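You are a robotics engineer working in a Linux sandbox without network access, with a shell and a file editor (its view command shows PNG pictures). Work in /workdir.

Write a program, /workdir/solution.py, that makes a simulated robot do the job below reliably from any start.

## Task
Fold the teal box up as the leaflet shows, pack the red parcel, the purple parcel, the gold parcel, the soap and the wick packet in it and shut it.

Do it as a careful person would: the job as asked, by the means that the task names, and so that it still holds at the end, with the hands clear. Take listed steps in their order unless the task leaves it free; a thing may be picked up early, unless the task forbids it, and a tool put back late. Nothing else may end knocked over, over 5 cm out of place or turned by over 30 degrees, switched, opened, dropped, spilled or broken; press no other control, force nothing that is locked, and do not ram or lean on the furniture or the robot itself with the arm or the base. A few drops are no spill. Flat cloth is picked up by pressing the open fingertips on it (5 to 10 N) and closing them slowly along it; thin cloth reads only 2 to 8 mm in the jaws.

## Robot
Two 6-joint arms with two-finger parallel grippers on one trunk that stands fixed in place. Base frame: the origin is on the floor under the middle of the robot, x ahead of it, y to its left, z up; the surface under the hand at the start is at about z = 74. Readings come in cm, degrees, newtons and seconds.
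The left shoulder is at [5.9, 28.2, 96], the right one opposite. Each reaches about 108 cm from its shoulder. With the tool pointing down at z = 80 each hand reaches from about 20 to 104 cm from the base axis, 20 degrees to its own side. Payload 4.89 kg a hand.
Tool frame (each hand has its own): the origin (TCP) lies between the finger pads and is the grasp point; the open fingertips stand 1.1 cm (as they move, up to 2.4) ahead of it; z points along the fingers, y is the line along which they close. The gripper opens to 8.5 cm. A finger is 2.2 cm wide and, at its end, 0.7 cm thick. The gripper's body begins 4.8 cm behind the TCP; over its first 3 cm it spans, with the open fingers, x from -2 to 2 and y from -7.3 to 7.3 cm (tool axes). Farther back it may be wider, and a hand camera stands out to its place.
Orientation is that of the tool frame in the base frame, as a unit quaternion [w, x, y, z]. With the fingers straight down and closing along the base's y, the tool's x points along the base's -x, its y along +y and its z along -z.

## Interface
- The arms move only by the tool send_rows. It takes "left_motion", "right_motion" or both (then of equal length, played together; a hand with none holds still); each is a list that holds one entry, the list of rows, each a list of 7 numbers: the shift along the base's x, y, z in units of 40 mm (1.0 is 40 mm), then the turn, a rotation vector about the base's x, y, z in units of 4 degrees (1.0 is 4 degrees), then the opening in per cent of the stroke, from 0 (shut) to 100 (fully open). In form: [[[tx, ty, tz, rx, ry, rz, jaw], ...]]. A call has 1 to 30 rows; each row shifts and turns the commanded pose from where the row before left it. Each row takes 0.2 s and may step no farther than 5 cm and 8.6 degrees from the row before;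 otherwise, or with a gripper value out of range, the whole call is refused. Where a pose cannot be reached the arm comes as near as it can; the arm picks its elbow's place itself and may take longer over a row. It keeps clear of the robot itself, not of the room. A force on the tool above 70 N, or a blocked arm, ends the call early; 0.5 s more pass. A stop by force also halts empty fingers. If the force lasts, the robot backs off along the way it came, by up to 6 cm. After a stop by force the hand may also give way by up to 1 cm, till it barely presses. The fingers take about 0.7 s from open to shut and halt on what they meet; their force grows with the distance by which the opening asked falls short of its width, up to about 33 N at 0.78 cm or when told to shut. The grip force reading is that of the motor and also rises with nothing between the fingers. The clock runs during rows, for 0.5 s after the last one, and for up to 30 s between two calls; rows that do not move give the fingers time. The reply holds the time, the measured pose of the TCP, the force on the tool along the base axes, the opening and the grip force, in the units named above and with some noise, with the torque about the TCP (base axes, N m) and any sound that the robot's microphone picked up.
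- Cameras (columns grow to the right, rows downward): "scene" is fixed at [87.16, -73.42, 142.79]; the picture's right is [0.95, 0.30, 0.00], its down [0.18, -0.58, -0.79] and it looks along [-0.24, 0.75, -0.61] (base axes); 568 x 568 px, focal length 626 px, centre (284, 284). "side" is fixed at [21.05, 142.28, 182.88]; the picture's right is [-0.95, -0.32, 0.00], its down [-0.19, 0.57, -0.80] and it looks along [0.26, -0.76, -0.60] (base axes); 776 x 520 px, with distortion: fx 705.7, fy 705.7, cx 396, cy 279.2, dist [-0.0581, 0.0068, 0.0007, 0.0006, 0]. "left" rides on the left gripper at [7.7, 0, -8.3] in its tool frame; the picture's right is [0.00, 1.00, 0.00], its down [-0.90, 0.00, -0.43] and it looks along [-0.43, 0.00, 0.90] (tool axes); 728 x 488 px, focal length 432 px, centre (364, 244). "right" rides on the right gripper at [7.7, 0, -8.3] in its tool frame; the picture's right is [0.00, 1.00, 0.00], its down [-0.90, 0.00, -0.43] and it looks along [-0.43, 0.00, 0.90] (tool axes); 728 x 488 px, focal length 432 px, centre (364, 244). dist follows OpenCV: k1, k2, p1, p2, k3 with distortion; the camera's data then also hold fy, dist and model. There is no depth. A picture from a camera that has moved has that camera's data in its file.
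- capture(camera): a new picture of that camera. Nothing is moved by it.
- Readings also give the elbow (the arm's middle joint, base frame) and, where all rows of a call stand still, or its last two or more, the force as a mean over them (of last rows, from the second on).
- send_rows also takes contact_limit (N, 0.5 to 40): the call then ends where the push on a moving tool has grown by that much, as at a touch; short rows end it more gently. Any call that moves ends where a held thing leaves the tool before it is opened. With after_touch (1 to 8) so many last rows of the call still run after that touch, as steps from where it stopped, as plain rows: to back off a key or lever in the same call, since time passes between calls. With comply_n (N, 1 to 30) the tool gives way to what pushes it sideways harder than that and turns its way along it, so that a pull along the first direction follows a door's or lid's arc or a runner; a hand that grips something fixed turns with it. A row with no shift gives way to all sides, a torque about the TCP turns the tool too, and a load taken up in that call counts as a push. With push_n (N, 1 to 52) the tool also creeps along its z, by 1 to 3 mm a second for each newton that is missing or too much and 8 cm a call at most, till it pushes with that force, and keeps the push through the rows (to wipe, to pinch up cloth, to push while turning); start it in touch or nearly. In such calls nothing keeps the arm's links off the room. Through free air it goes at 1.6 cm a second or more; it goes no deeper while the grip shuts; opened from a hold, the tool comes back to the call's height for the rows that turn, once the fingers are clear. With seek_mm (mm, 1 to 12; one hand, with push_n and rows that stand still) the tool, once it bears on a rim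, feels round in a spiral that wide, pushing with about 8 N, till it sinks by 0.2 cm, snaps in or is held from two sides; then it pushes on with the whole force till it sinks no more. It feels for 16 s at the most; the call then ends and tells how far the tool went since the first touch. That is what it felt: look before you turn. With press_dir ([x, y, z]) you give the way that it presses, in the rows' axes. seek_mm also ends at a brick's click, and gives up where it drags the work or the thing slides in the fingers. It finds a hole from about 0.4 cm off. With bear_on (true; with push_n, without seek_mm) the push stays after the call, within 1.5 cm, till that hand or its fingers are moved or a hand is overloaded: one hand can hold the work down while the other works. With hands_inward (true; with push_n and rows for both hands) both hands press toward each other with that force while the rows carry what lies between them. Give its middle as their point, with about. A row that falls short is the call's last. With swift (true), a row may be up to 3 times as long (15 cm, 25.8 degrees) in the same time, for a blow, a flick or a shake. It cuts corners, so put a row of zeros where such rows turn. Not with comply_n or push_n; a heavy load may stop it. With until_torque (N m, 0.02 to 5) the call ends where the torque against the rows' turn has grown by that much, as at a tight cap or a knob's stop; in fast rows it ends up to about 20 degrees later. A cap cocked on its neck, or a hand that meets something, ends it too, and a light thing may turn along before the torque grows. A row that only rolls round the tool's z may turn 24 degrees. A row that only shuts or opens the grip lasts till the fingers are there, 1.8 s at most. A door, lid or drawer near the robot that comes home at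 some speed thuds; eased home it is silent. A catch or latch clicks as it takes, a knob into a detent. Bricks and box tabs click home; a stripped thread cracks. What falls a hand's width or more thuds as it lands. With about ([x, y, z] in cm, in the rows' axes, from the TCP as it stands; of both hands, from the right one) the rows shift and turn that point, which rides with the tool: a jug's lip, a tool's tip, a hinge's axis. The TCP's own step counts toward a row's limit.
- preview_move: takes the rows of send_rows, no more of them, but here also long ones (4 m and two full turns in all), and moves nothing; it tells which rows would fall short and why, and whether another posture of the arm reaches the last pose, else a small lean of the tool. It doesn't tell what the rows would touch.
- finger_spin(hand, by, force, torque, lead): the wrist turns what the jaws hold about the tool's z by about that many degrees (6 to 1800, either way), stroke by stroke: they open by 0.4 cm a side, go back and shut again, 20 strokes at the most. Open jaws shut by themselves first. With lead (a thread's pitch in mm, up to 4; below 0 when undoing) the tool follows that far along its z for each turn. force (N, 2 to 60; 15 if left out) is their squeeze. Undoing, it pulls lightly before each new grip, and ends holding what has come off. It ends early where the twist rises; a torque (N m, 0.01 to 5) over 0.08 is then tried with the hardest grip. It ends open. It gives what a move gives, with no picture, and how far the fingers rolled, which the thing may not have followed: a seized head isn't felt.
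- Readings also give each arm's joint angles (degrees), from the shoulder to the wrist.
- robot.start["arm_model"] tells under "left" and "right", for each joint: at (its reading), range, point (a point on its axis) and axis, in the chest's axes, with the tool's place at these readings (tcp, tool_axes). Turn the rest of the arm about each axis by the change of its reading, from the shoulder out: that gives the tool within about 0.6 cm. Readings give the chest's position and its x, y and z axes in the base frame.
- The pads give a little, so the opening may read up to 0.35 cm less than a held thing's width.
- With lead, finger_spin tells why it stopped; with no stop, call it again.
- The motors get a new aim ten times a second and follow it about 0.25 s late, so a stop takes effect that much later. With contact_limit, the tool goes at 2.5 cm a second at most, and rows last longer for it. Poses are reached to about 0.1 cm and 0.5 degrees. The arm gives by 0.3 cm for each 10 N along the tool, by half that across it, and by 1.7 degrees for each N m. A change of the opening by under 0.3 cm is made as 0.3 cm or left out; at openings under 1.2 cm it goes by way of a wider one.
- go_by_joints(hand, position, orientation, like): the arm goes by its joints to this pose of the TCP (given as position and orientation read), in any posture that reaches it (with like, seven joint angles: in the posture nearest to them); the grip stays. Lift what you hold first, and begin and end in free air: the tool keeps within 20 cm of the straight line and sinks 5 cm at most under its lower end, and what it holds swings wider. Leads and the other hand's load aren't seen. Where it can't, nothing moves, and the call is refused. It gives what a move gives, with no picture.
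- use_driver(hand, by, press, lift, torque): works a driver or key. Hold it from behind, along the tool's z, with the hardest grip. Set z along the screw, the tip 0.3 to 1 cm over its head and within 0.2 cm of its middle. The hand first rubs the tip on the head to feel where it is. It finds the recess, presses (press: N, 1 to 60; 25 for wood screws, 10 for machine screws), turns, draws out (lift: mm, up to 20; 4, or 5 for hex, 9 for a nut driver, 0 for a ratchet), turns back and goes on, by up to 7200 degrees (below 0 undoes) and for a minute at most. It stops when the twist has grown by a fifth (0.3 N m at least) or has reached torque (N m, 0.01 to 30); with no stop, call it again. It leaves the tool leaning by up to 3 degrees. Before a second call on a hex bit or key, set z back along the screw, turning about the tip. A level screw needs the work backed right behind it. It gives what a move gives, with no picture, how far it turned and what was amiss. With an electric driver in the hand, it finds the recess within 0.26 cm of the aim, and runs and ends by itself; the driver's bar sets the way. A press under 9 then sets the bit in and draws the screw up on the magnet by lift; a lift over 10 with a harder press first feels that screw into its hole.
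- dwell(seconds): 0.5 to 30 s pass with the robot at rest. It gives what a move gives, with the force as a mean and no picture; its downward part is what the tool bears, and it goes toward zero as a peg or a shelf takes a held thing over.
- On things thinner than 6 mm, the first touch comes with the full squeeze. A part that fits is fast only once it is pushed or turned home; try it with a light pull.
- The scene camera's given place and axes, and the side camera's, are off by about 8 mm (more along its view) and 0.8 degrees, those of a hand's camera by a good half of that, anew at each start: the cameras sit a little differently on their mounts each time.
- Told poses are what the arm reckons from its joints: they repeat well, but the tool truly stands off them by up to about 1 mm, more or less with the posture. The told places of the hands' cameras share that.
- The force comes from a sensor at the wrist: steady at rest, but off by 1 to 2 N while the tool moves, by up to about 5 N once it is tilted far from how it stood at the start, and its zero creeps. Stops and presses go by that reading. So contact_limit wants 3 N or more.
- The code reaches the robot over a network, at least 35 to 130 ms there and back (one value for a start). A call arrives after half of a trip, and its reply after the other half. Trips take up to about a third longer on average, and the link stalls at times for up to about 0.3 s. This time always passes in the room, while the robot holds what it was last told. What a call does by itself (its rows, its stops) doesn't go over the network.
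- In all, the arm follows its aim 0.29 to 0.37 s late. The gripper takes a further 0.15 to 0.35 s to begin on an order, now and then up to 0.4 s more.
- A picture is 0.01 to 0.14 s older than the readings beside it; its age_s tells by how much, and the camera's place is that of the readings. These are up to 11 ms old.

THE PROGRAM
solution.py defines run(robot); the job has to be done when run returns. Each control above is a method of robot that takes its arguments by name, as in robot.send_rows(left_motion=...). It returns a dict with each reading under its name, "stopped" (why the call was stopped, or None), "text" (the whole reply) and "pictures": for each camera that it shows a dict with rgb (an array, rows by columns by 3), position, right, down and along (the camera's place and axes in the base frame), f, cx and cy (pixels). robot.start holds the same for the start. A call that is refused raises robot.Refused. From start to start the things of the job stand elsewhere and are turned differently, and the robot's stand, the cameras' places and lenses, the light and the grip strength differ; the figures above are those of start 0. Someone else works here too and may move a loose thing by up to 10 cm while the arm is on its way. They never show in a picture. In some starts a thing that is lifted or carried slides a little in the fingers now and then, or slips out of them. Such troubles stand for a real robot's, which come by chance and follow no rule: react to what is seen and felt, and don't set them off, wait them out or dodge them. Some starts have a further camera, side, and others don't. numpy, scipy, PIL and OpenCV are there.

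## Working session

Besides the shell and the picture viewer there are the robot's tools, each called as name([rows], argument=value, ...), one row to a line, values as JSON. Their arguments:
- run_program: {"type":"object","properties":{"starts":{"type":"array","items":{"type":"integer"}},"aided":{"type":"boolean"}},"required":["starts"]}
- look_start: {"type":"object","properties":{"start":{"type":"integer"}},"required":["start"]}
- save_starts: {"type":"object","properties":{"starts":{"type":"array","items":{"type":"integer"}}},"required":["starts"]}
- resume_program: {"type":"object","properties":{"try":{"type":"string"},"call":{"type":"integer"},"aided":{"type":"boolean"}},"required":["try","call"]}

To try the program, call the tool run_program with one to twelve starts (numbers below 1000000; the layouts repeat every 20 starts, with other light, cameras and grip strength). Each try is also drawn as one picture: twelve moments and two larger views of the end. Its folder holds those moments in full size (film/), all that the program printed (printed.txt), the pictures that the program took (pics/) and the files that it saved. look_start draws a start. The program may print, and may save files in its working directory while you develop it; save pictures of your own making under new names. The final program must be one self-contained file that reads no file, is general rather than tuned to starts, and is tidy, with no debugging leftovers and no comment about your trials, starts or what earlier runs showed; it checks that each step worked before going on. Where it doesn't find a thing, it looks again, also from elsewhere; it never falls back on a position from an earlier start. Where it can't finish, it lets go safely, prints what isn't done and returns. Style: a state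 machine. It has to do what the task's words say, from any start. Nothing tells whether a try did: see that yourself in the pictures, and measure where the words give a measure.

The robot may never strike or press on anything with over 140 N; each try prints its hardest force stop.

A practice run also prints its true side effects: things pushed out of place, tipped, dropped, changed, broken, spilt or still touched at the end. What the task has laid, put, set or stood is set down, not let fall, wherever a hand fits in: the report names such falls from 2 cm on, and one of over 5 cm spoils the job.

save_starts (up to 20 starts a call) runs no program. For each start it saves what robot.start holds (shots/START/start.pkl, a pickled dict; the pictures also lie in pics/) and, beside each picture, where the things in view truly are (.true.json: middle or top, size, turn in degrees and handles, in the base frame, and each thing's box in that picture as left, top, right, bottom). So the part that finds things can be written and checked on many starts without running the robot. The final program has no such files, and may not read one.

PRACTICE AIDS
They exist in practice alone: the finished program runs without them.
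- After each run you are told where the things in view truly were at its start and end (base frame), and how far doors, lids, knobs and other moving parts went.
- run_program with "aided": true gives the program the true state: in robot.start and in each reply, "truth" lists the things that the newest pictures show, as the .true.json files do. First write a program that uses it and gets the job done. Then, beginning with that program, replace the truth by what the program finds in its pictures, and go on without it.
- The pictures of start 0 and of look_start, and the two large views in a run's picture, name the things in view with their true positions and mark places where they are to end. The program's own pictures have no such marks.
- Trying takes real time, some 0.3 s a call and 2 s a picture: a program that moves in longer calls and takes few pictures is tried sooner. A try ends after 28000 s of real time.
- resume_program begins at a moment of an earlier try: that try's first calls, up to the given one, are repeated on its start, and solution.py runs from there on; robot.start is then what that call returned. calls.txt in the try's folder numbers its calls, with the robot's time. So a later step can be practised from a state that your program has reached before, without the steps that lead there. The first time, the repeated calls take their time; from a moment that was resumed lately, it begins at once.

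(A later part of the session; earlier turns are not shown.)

```bash
cd /workdir && cp -r src tmp/src_v6 && cat src/b_blank.py src/c_vision.py
```

```text
# -------------------------------------------------------------------- the blank

CARD = 0.28
SIDES = {'far': 1, 'near': -1}


class Panel:
    """A stiff part of the blank, as it lies flat: it leaves its hinge along `out`."""

    def __init__(self, parent, out, hinge, outline):
        self.parent, self.outline = parent, np.array(outline, float)
        self.out = vec(*out, 0)
        self.hinge = self.out * hinge + Z * CARD / 2
        self.length = max(self.outline @ out) - hinge

    def point(self, along, radius):
        """A point of the outer face: its u or v along the hinge, and its distance from the hinge."""
        return self.hinge * (1, 1, 0) + self.out * radius + np.abs(np.cross(self.out, Z)) * along


def both_halves(half):
    return half + [(-u, v) for u, v in reversed(half)]


def blank_panels():
    panels = {
        'floor': Panel(None, (0, 1), 0, both_halves([(12.2, -10.15), (12.2, 10.16)])),
        'front': Panel('floor', (0, -1), 10.15, both_halves([(12.3, -10.15), (12.3, -15.05)])),
        'top': Panel('front', (0, -1), 15.05, both_halves([(11.9, -15.05), (11.9, -15.76)])),
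        'inner': Panel('top', (0, -1), 15.76, both_halves(
            [(11.9, -15.76), (11.6, -20.47), (8.5, -20.47), (8.3, -20.82), (5.3, -20.82), (5.1, -20.47)])),
        'back': Panel('floor', (0, 1), 10.16, both_halves([(12.15, 10.16), (12.15, 15.04)])),
        'lid': Panel('back', (0, 1), 15.04, both_halves([(11.84, 15.04), (11.84, 34.3)])),
        'flap': Panel('lid', (0, 1), 34.3, both_halves([(11.3, 34.3), (10.2, 38.42)])),
    }
    for name, sign in SIDES.items():
        def half(*outline):
            return [(sign * u, v) for u, v in outline]
        side = name + ' side'
        panels[side] = Panel('floor', (sign, 0), 12.2,
                             half((12.2, -9.75), (17.05, -9.75), (17.05, 9.75), (12.2, 9.75)))
        panels[name + ' front ear'] = Panel(side, (0, -1), 9.75, half(
            (12.45, -9.75), (16.9, -9.75), (16.9, -14.1), (15.85, -15.85), (12.45, -15.85)))
        panels[name + ' back ear'] = Panel(side, (0, 1), 9.75, half(
            (12.45, 9.75), (16.9, 9.75), (16.9, 13.7), (15.9, 15.45), (12.45, 15.45)))
        panels[name + ' wing'] = Panel('lid', (sign, 0), 11.84, half(
            (11.84, 15.7), (13.0, 15.95), (14.0, 16.9), (15.0, 18.3), (15.9, 20.2), (15.9, 32.05), (11.84, 33.65)))
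    return panels


PANELS = blank_panels()


def panel_poses(folds):
    """Turn and shift of each panel for the fold angles {panel: angle}."""
    poses = {None: (np.eye(3), np.zeros(3))}
    for name, panel in PANELS.items():
        turn, shift = poses[panel.parent]
        if folds.get(name):
            fold = rot(np.cross(panel.out, Z), folds[name])
            turn, shift = turn @ fold, shift + turn @ (panel.hinge - fold @ panel.hinge)
        poses[name] = turn, shift
    return poses


# ----------------------------------------------------------------------- seeing

def is_teal(rgb):
    red, green, blue = cv2.split(rgb)
    return (red < 0.7 * green) & (blue > 0.75 * green - 7) & (blue < 1.25 * green) & (green - red > 10)


def warm_tones(rgb):
    """Yellow to white pixels, how pale each is, and how pale the wood is."""
    red, green, blue = cv2.split(rgb)
    warm = (green > 0.5 * red) & (green < 1.05 * red) & (blue < 0.95 * green) & (red > 35)
    paleness = blue / (red + 1)
    return warm, paleness, max(0.62, np.median(paleness[warm]) if warm.any() else 0)


def is_wood(rgb):
    """Warm pixels of the usual paleness, or paler where the picture is burnt out, and lighter than the grippers."""
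    warm, paleness, wood = warm_tones(rgb)
    red = rgb[..., 0]
    palest = wood + (1 - wood) * np.where(red > 248, 0.75, 0.5)
    light = red > 0.36 * np.percentile(red[warm], 80) if warm.any() else False
    return warm & light & (paleness > 0.65 * wood) & (paleness < palest)


class Picture:
    """A picture and its camera; `mount` is the shift and turn by which the camera's told place is off."""

    def __init__(self, data, mount):
        self.rgb = cv2.GaussianBlur(np.asarray(data['rgb'], np.float32), (0, 0), 0.8)
        self.position = np.array(data['position'], float)
        self.axes = np.array([data['right'], data['down'], data['along']], float)
        self.focal, self.centre, self.mount = data['f'], vec(data['cx'], data['cy']) - 0.5, mount
        self.size = self.rgb.shape[:2]
        self.teal, self.wood = is_teal(self.rgb), is_wood(self.rgb)
        self.votes = np.where(self.teal, 1, np.where(self.wood, -1, -0.2)).astype(np.float32)

    def pose(self):
        turn = Rotation.from_rotvec(self.mount[3:], degrees=True).as_matrix()
        return self.position + self.mount[:3] @ self.axes, turn.T @ self.axes

    def project(self, points):
        position, axes = self.pose()
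        local = (points - position) @ axes.T
        return self.centre + self.focal * local[..., :2] / np.maximum(local[..., 2:], 1)

    def on_level(self, pixels, height):
        """Where the rays through the pixels reach that height."""
        position, axes = self.pose()
        flat = (np.asarray(pixels, float) - self.centre) / self.focal
        rays = flat @ axes[:2] + axes[2]
        return position + rays * (height - position[2]) / np.minimum(rays[..., 2:], -0.05)

    def shows(self, pixels, margin):
        return np.all((pixels >= margin) & (pixels < vec(*self.size[::-1]) - margin), axis=-1)


def opened(mask, size):
    """The mask without its specks and threads."""
    return cv2.morphologyEx(np.uint8(mask), cv2.MORPH_OPEN, np.ones((size, size), np.uint8))


def joined(mask, gap):
    """The mask with its gaps closed; specks beside a much larger part are left out of it."""
    _, parts, stats, _ = cv2.connectedComponentsWithStats(np.uint8(mask))
    areas = np.float32(stats[parts, cv2.CC_STAT_AREA] * (parts > 0))
    largest = cv2.dilate(areas, np.ones((2 * gap + 1, 2 * gap + 1), np.uint8))
    kept = areas > np.maximum(0, 0.03 * largest - 15)
    return cv2.morphologyEx(np.uint8(kept), cv2.MORPH_CLOSE, cv2.getStructuringElement(cv2.MORPH_ELLIPSE, (gap, gap)))


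def sample(image, pixels):
    """The image's values at a table of pixels; zero outside it."""
    pixels = np.asarray(pixels, np.float32)
    return cv2.remap(np.asarray(image, np.float32), pixels[..., 0], pixels[..., 1], cv2.INTER_LINEAR)


def rim_points(spacing=0.5):
    """Pairs of points, low and high, along the rims of all panels: panel, place, and the way the rim runs."""
    points = []
    for name, panel in PANELS.items():
        for start, end in zip(panel.outline, np.roll(panel.outline, -1, axis=0)):
            count = int(np.linalg.norm(end - start) / spacing)
            points += [(name, [*(start + (end - start) * (k + 0.5) / count), height], [*unit(end - start), 0])
                       for k in range(count) for height in (0, CARD)]
    return map(np.array, zip(*points))


def is_cut(name, place):
    """Whether a rim point lies on a cut edge, which is brown, rather than on a crease."""
    return all(cv2.pointPolygonTest(np.float32(panel.outline), tuple(place[:2]), True) < -0.02
               for other, panel in PANELS.items() if other != name)


def face_points(spacing=2.3):
    """Points spread evenly over all panels: panel and place."""
    points = [(name, (u, v, CARD)) for name, panel in PANELS.items()
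              for u in np.arange(-7, 8) * spacing for v in np.arange(-20, 39, spacing)
              if cv2.pointPolygonTest(np.float32(panel.outline), (u, v), False) > 0]
    return map(np.array, zip(*points))


RIM_PANELS, RIM_PLACES, RIM_WAYS = rim_points()
RIM_CUT = np.array(list(map(is_cut, RIM_PANELS, RIM_PLACES)))
RIM_TWINS = np.arange(len(RIM_PANELS)) ^ 1
FACE_PANELS, FACE_PLACES = face_points()


class Box:
    """Where the box stands and how far its panels are folded."""

    def __init__(self, x, y):
        self.values = {'x': x, 'y': y, 'yaw': 0.0, **dict.fromkeys(PANELS, 0.0)}

    def frame(self):
        return Frame((self.values['x'], self.values['y'], TABLE), self.values['yaw'])

    def folded(self, names, points):
        """Box-frame places of points that are given on the flat blank."""
        folded = np.zeros_like(points)
        for name, (turn, shift) in panel_poses(self.values).items():
            folded[names == name] = points[names == name] @ turn.T + shift
        return folded

    def surface(self):
        """Box-frame points all over the box."""
        return np.vstack([self.folded(RIM_PANELS, RIM_PLACES)[::6], self.folded(FACE_PANELS, FACE_PLACES)])

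    def corners(self, heights=(0, CARD / 2, CARD)):
        """Base-frame corners of every panel, layer by layer."""
        frame, poses = self.frame(), panel_poses(self.values)
        return [frame.to_base(np.insert(panel.outline, 2, height, axis=1) @ poses[name][0].T + poses[name][1])
                for name, panel in PANELS.items() for height in heights]

    def silhouette(self, picture):
        mask = np.zeros(picture.size, np.uint8)
        for corners in self.corners():
            cv2.fillPoly(mask, [np.int32(np.round(picture.project(corners) * 8))], 1, shift=3)
        return cv2.morphologyEx(mask, cv2.MORPH_CLOSE, np.ones((3, 3), np.uint8))

    def search(self, pictures, span, swing):
        """Shift and turn the box, by up to span and swing, to where it covers the most teal."""
        faces = self.folded(FACE_PANELS, FACE_PLACES)
        for span, step, swing, turn in ((span, 2, swing, 6), (3, 0.6, 6, 1.5)):
            steps = np.arange(-span, span + 0.1, step)
            origins = self.frame().origin + np.array([(x, y, 0) for x in steps for y in steps])
            options = []
            for yaw in self.values['yaw'] + np.arange(-swing, swing + 0.1, turn):
                points = origins[:, None] + faces @ rot(Z, yaw).T
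                scores = sum(sample(picture.votes, picture.project(points)).sum(axis=1) for picture in pictures)
                options.append((scores.max(), *origins[scores.argmax()][:2], yaw))
            self.values.update(zip(('x', 'y', 'yaw'), max(options)[1:]))

    def scan(self, pictures, name):
        """Set one fold to the angle at which the box covers the most teal; if in doubt, leave it."""
        def score(angle):
            self.values[name] = angle
            cover = sum(np.sum(self.silhouette(picture) * picture.votes) for picture in pictures)
            return cover - 6 * abs(angle - expected)

        expected = self.values[name]
        self.values[name] = max([expected, *range(0, 121, 5)], key=score)

    def ear_angle(self, picture, name):
        """How far an ear is turned in, from the line that its cut edge draws across the teal; 0 if there is none."""
        start, end = PANELS[name].outline[1:3]
        edge = np.insert(np.linspace(start, end, 16)[4:], 2, CARD / 2, axis=1)

        def contrast(angle):
            turn, shift = panel_poses({**self.values, name: angle})[name]
            lines = (edge + Z * vec(-0.4, 0, 0.4)[:, None, None]) @ turn.T + shift
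            before, on, after = sample(picture.teal, picture.project(self.frame().to_base(lines))).mean(axis=1)
            return min(before, after) - on

        angles = np.arange(50, 126)
        contrasts = np.array(list(map(contrast, angles)))
        return angles[contrasts > 0.8 * contrasts.max()].mean() if contrasts.max() > 0.35 else 0

    def outline_matches(self, picture, reach):
        """Rim points on the silhouette, their normals, the teal edges along these, and how many are in view."""
        frame = self.frame()
        places = frame.to_base(self.folded(RIM_PANELS, RIM_PLACES))
        pixels = picture.project(places)
        ways = picture.project(frame.to_base(self.folded(RIM_PANELS, RIM_PLACES + 0.1 * RIM_WAYS))) - pixels
        normals = ways[:, ::-1] * (1, -1) / (np.linalg.norm(ways, axis=1, keepdims=True) + 1e-9)

        def along(image, offsets):
            return sample(image, pixels[:, None] + normals[:, None] * offsets[..., None])

        silhouette = self.silhouette(picture)
        normals *= np.where(np.diff(along(silhouette, vec(-3, 3))) > 0, -1, 1)
        cover = along(silhouette, vec(-6, -3, 2.5, 5, 8))
        outermost = np.sum((pixels - pixels[RIM_TWINS]) * normals, axis=1) >= 0
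        averted = np.sum((places - places[RIM_TWINS]) * (picture.position - places), axis=1) < 0
        teal_rim = np.where(RIM_CUT & averted, RIM_TWINS, RIM_TWINS ^ 1)
        pixels = pixels[teal_rim]
        hidden = along(picture.teal | picture.wood, vec(-6, -4)).max(axis=1) < 0.5
        in_view = (np.all(cover[:, :2] > 0.9, axis=1) & np.all(cover[:, 2:] < 0.1, axis=1)
                   & outermost & ~hidden & picture.shows(pixels, 8))

        offsets = np.arange(-reach - 4, reach + 5.0)
        runs = np.lib.stride_tricks.sliding_window_view(along(picture.teal, offsets) > 0.5, 8, axis=1)
        ends = np.where(runs[..., :4].all(axis=2) & ~runs[..., 4:].any(axis=2), offsets[3:-4] + 0.5, np.inf)
        nearest = ends[np.arange(len(ends)), np.abs(ends).argmin(axis=1)]
        found = in_view & np.isfinite(nearest)
        nearest = np.where(found, nearest, 0)

        colours = along(picture.rgb, nearest[:, None] + np.arange(-4, 5.0))
        contrast = colours[:, :1] - colours[:, -1:]
        inside = np.sum((colours - colours[:, -1:]) * contrast, axis=2) / (np.sum(contrast ** 2, axis=2) + 1e-6)
        edges = pixels + normals * (nearest + np.clip(inside, 0, 1).sum(axis=1) - 4.5)[:, None]
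        return teal_rim[found], normals[found], edges[found], in_view.sum()

    def fit(self, pictures, folds=(), mounts=()):
        """Move box, folds and mounts till the outline lies on the teal edges; give the share of it that does."""
        def misses(state):
            self.values.update(zip(names, state))
            for mount, part in zip(mounts, state[len(names):].reshape(-1, 6)):
                mount[:] = part
            places = self.frame().to_base(self.folded(RIM_PANELS, RIM_PLACES))
            return np.concatenate([np.sum((picture.project(places[found]) - edges) * normals, axis=1)
                                   for picture, (found, normals, edges, _) in zip(pictures, matches)])

        folds = [name for name in PANELS if name in folds or abs(self.values[name]) > 5]
        names = ['x', 'y', 'yaw', *folds]
        state = np.concatenate([[self.values[name] for name in names], *mounts])
        expected = np.concatenate([state[:len(names)], np.zeros(6 * len(mounts))])
        stiffness = 1 / vec(0.6, 0.6, 1.5, *[5] * len(folds), *[0.5] * 6 * len(mounts)) ** 2
        for reach in (24, 14, 8, 5, 4):
            matches = [self.outline_matches(picture, reach) for picture in pictures]
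            for _ in range(3):
                miss = misses(state)
                slopes = np.array([misses(state + nudge) - miss for nudge in 0.01 * np.eye(len(state))]) / 0.01
                weighted = slopes * 0.2 / (1 + (4 * miss / reach) ** 2) ** 2
                state = state - np.linalg.solve(weighted @ slopes.T + np.diag(stiffness),
                                                weighted @ miss + stiffness * (state - expected))
            miss = misses(state)
        return np.sum(np.abs(miss) < 2.5) / max(60, sum(match[3] for match in matches))
```

```bash
cd /workdir && cat src/d_items.py src/e_room.py src/f_paths.py; ./build.sh; awk 'length>120' solution.py; grep -c "truth" solution.py
```

```text
# -------------------------------------------------------------------- the items

def is_red(rgb):
    red, green, blue = cv2.split(rgb)
    return (red - green > 0.25 * red + 12) & (np.abs(blue - green - 3) < 0.33 * (red - green))


def is_red_patch(rgb):
    return opened(is_red(rgb), 5)


def is_purple_patch(rgb):
    red, green, blue = cv2.split(rgb)
    return opened((red - green > 0.12 * red + 8) & (blue - green > 0.6 * (red - green)), 3)


def is_yellow(rgb):
    warm, paleness, wood = warm_tones(rgb)
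    return warm & (paleness < wood * np.where(rgb[..., 0] > 248, 0.72, 0.58))


def without_cast(rgb):
    """The picture, tinted so that the table has the colour of pale wood."""
    wood = rgb[is_wood(rgb)]
    return rgb * np.float32((1.11, 1, 0.79) / np.median(wood / wood[:, 1:2], axis=0)) if len(wood) > 2000 else rgb


def is_label(rgb):
    """Thin red strokes, faint on a white ground or strong on a shaded one, that are no part of a red patch."""
    even = without_cast(rgb)
    ground = cv2.morphologyEx(even, cv2.MORPH_CLOSE, np.ones((11, 11), np.uint8)) + 1
    red, green, blue = cv2.split(1 - even / ground)
    paleness = ground.min(axis=2) / ground.max(axis=2)
    reddish = (red > 0.3 * green) & (green - red > 0.025) & (np.abs(blue - green) < 0.03 + 0.2 * green)
    faint = reddish & (green > 0.08) & (paleness > 0.78) & (ground[..., 1] > 70)
    strong = is_red(even) & (green > 0.25) & (paleness > 0.55)
    patches = cv2.dilate(opened(is_red(rgb), 11), np.ones((61, 61), np.uint8)) > 0
    return (faint | strong) & ~patches


BEARINGS = np.array([cos_sin(angle) for angle in range(0, 360, 10)])
CORNERS = np.array([(x, y, z) for z in (-1, 1) for x in (-1, 1) for y in (-1, 1)])
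ROUNDING = 0.4
LENGTH, WIDTH, HEIGHT = range(3)
Sighting = collections.namedtuple('Sighting', 'misfit place yaw picture outline')


def extent(points):
    """How far a flat shape stretches toward each bearing."""
    return (points @ BEARINGS.T).max(axis=0)


class Item:
    """A thing to pack.

    The fingers take it across its length or width, and hold it without crushing it if they shut
    by `squeeze` beyond that.  `shown` is the block that its colour fills, from its top down.
    """

    def __init__(self, name, size, colour, slot, across, squeeze, shown=None):
        self.name, self.size, self.colour, self.shown = name, vec(*size), colour, vec(*shown or size)
        self.slot, self.across, self.squeeze = vec(*slot, CARD), across, squeeze
        self.grip = size[across] - squeeze
        self.place, self.yaw, self.laid = None, 0, False

    def sightings(self, picture, level=0):
        """Blobs of the item's colour, each taken for the item lying flat that far above the table."""
        top, (camera, _) = TABLE + level + self.size[2], picture.pose()
        corners = (CORNERS * (self.shown / 2 - ROUNDING))[:4, :2]
        shrink = (camera[2] - top) / (camera[2] - top + self.shown[2])

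        def misses(pose, seen):
            x, y, yaw, swell = pose
            upper = (x, y) + corners @ rot(Z, yaw)[:2, :2].T
            lower = camera[:2] + (upper - camera[:2]) * shrink
            return extent(np.vstack([upper, lower])) + ROUNDING + swell - seen

        mask = joined(self.colour(picture.rgb), int(0.8 * picture.focal / (camera[2] - top)) | 1)
        found = []
        for contour in cv2.findContours(mask, cv2.RETR_EXTERNAL, cv2.CHAIN_APPROX_SIMPLE)[0]:
            outline = cv2.convexHull(contour)[:, 0]
            hull = np.float32(picture.on_level(outline, top)[:, :2])
            middle, sides, angle = cv2.minAreaRect(hull)
            if picture.shows(outline, 2).all() and 0.35 < np.prod(sides) / np.prod(self.shown[:2]) < 2.5:
                best = min((least_squares(misses, vec(*middle, angle + turn, 0), args=(extent(hull),), loss='soft_l1',
                                          f_scale=0.1) for turn in (0, 90)), key=lambda fit: fit.cost)
                x, y, yaw, swell = best.x
                misfit = np.abs(best.fun).mean() + 0.3 * max(0, abs(swell) - 0.2)
                found.append(Sighting(misfit, vec(x, y, TABLE + level), yaw, picture, outline))
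        return found

    def lie(self, sightings):
        """The item's middle and axes, however it has come to lie, from its outlines seen from several places.

        Foil mirrors what is round it, so an outline may be that of the whole block or just of its upper face.
        """
        corners = CORNERS * np.maximum(0, self.shown / 2 - ROUNDING)

        def misses(pose):
            turn, gaps = Rotation.from_rotvec(pose[3:]).as_matrix(), []
            upright = np.abs(turn[2]).argmax()
            for *_, picture, outline in sightings:
                pixels = picture.project(pose[:3] + corners @ turn.T)
                scale = math.dist(picture.position, pose[:3]) / picture.focal
                face, block = ((extent(shape) - extent(outline)) * scale + ROUNDING
                               for shape in (pixels[CORNERS[:, upright] * turn[2, upright] > 0], pixels))
                gaps.extend(np.maximum(0, face) + np.minimum(0, block) + 0.1 * block)
            return gaps

        guesses = [(self.yaw, pitch, roll) for pitch in (-40, 0, 40) for roll in (-30, 30, 90)]
        best = min((least_squares(misses, [*self.place + Z * 3, *turn], loss='soft_l1', f_scale=0.1)
                    for turn in Rotation.from_euler('ZYX', guesses, degrees=True).as_rotvec()),
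                   key=lambda fit: fit.cost)
        axes = Rotation.from_rotvec(best.x[3:]).as_matrix()
        axes *= np.sign(axes[2, HEIGHT])
        return best.x[:3] - axes[:, HEIGHT] * (self.size[2] - self.shown[2]) / 2, axes

    def footprint(self):
        return Frame(self.place, self.yaw).to_base(
            np.array([(-1, -1, 0), (1, -1, 0), (1, 1, 0), (-1, 1, 0)]) * self.size / 2)


def packing_list():
    parcel, packet = (9.8, 4.8, 3.4), (6.5, 4.0, 3.0)
    return [Item('red parcel', parcel, is_red_patch, (7, -2.15), WIDTH, 0.2),
            Item('purple parcel', parcel, is_purple_patch, (0, -2.15), WIDTH, 0.2),
            Item('gold parcel', parcel, is_yellow, (-7, -2.15), WIDTH, 0.2),
            Item('soap', packet, is_yellow, (4.5, 5.85), LENGTH, 0.3),
            Item('wick packet', packet, is_label, (-4.5, 5.85), LENGTH, 0.3, shown=(6.15, 3.65, 0))]


# ------------------------------------------------------------ room on the table

class Room:
    """A plan of the table: where it is, and what stands on it besides the things of the job."""

    CORNER, CELL, SHAPE = vec(10, -110), 0.5, (440, 260)

    def __init__(self, pictures, box, items):
        rows, columns = np.indices(self.SHAPE)
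        points = np.dstack([*(self.CORNER[:, None, None] + self.CELL * np.array([columns, rows])),
                            np.full(self.SHAPE, TABLE)])
        wood = np.any([sample(picture.wood, picture.project(points)) > 0.9 for picture in pictures], axis=0)
        own = self.drawn(box.corners() + [item.footprint() for item in items])
        free = wood | (self.distances(own) < 1.6)
        _, parts = cv2.connectedComponents(opened(free, 7))
        column, row = np.int32(self.cells(box.frame().origin))
        bare = opened(wood & (parts == parts[row, column]), 3)
        table = cv2.fillConvexPoly(np.zeros(self.SHAPE, np.uint8), cv2.convexHull(cv2.findNonZero(bare)), 1)
        self.inland = self.distances(table == 0)
        beyond = points[..., 0] > box.values['x'] + 10
        self.fixtures = opened(((self.inland > 4) | beyond) & ~free, 3) > 0

    def cells(self, points):
        return (points[..., :2] - self.CORNER) / self.CELL

    def drawn(self, outlines):
        mask = np.zeros(self.SHAPE, np.uint8)
        for outline in outlines:
            cv2.fillPoly(mask, [np.int32(np.round(self.cells(outline)))], 1)
        return mask > 0

    def distances(self, mask):
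        return cv2.distanceTransform(np.uint8(~mask), cv2.DIST_L2, 5) * self.CELL

    def best_shift(self, box, items, stages, least_gain):
        """The shift of the box (base frame) that best gives the stages, the first above all, their reach and room."""
        frame, steps = box.frame(), np.arange(-12, 12.1, 1)
        shifts = np.array([(x, y, 0) for x in steps for y in steps])
        clearance = self.distances(self.fixtures | self.drawn([item.footprint() for item in items]))

        def least(plan, points, share=1.0):
            return sample(plan, self.cells(frame.to_base(points) + share * shifts[:, None])).min(axis=1)

        cost = 0.1 * np.linalg.norm(shifts, axis=1) + least_gain * shifts.any(axis=1)
        for share in (0.25, 0.5, 0.75, 1.0):
            cost += 2 * np.maximum(0, 1.5 - least(clearance, box.surface(), share))
        for stage, weight in zip(stages, (1, 0.3)):
            for hand, spot, turn in stage['reach']:
                pose = hand, frame.to_base(spot) + shifts, frame.axes @ turn
                cost += weight * (np.maximum(0, overreach(*pose)) + 0.5 * np.maximum(0, cramp(*pose) + 3))
            for lines, plan in ((stage['room'], clearance), (stage['late room'], self.distances(self.fixtures))):
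                for start, end in lines:
                    lack = np.maximum(0, 3 - least(plan, np.linspace((*start, 0), (*end, 0), 12)))
                    cost += weight * 0.7 * (lack + lack ** 3)
            cost += weight * np.maximum(0, 4 - least(self.inland, np.array([(*spot, 0) for spot in stage['support']])))
        return shifts[cost.argmin()]


# ------------------------------------------------------ where the fingers touch

FRONT_HINGE = -10.15
LID_LENGTH = 24.25
FRONT_LENGTH = 10.3
STRADDLE, STRADDLING, SHUTTING = 4.2, down(0, 25, -90), down(-90, 25, -90)


def on_panel(name, along, radius, folds, turn, gap=0):
    """Shut fingers on the outer face of a panel."""
    fold, shift = panel_poses(folds)[name]
    return touching(fold @ PANELS[name].point(along, radius) + shift, -fold[:, 2], turn, gap)


def edge_at(hinge, out, length, angle):
    """The lower corner of the free edge of a panel that is raised by that angle."""
    c, s = cos_sin(angle)
    return hinge + out * (length * c + CARD / 2 * s) + Z * (length * s + CARD / 2 * (1 - c))


def behind_edge(hinge, out, length, angle, turn, gap=0):
    """Shut, upright fingers with their side against a raised panel's edge."""
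    edge = edge_at(hinge, out, length, angle)
    return at(edge + out * (1.1 + gap) - Z * min(1.4, edge[2] - 0.2), turn)


def on_ear(side, end, angle):
    """Shut fingers on the outer face of an ear; they rise as it folds, to keep its side wall upright."""
    c, s = cos_sin(angle)
    along, outward = vec(-side * s, end * c, 0), vec(side * c, end * s, 0)
    spot = vec(side * 12.25, end * 9.75, np.interp(angle, [15, 100], [0.9, 2.4])) + along * 4.2
    return at(spot + outward * (1.1 * abs(c) + 1.4 * abs(s) + CARD / 2), down())


def on_inner_wall(u, slope, radius, turn, gap=0):
    """Shut fingers on the inner wall, which leaves the top of the upright front wall at that slope."""
    c, s = cos_sin(slope)
    hinge = vec(u, FRONT_HINGE + np.interp(slope, [-90, 0, 90], [0.7, 0.5, 0]),
                np.interp(slope, [-90, 0, 90], [5.04, 5.2, 5.5]))
    return touching(hinge + vec(0, c, s) * radius, vec(0, -s, c), turn, CARD / 2 + gap)


def lid_folds(back, lid, wing=0):
    return {'back': back, 'lid': lid, 'near wing': wing}


def on_lid(u, lid, gap=0):
    return on_panel('lid', u, 14, lid_folds(90, lid), SHUTTING, gap)


def straddle_turn(lid):
    """Tool turn that sets one open finger on the half-shut lid and the other beside its far edge."""
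    fold, _ = panel_poses(lid_folds(90, lid))['lid']
    along, fingers = fold[:, 1], STRADDLING[:, 2]
    closing = 3.5 * X + 1.5 * fold[:, 2]
    closing = unit(closing - along * (closing @ fingers) / (along @ fingers))
    return np.column_stack([np.cross(closing, fingers), closing, fingers])


def straddling(back, lid, radius, u, turn, gap=0):
    """Open fingers astride the lid's far edge: one on its outer face, the other's inner side at u."""
    fold, shift = panel_poses(lid_folds(back, lid))['lid']
    hinge, along, outward = fold @ PANELS['lid'].point(0, 0) + shift, fold[:, 1], -fold[:, 2]
    upper, outer = (fingertip(STRADDLE, side * np.sign(turn[0, 1])) @ turn.T for side in (-1, 1))
    position = (hinge + outward * (gap - (upper @ outward).min()) + X * (u - outer[:, 0].min())
                + along * (radius - (upper @ along).mean()))
    return position, turn, STRADDLE
1532 solution.py
0
```

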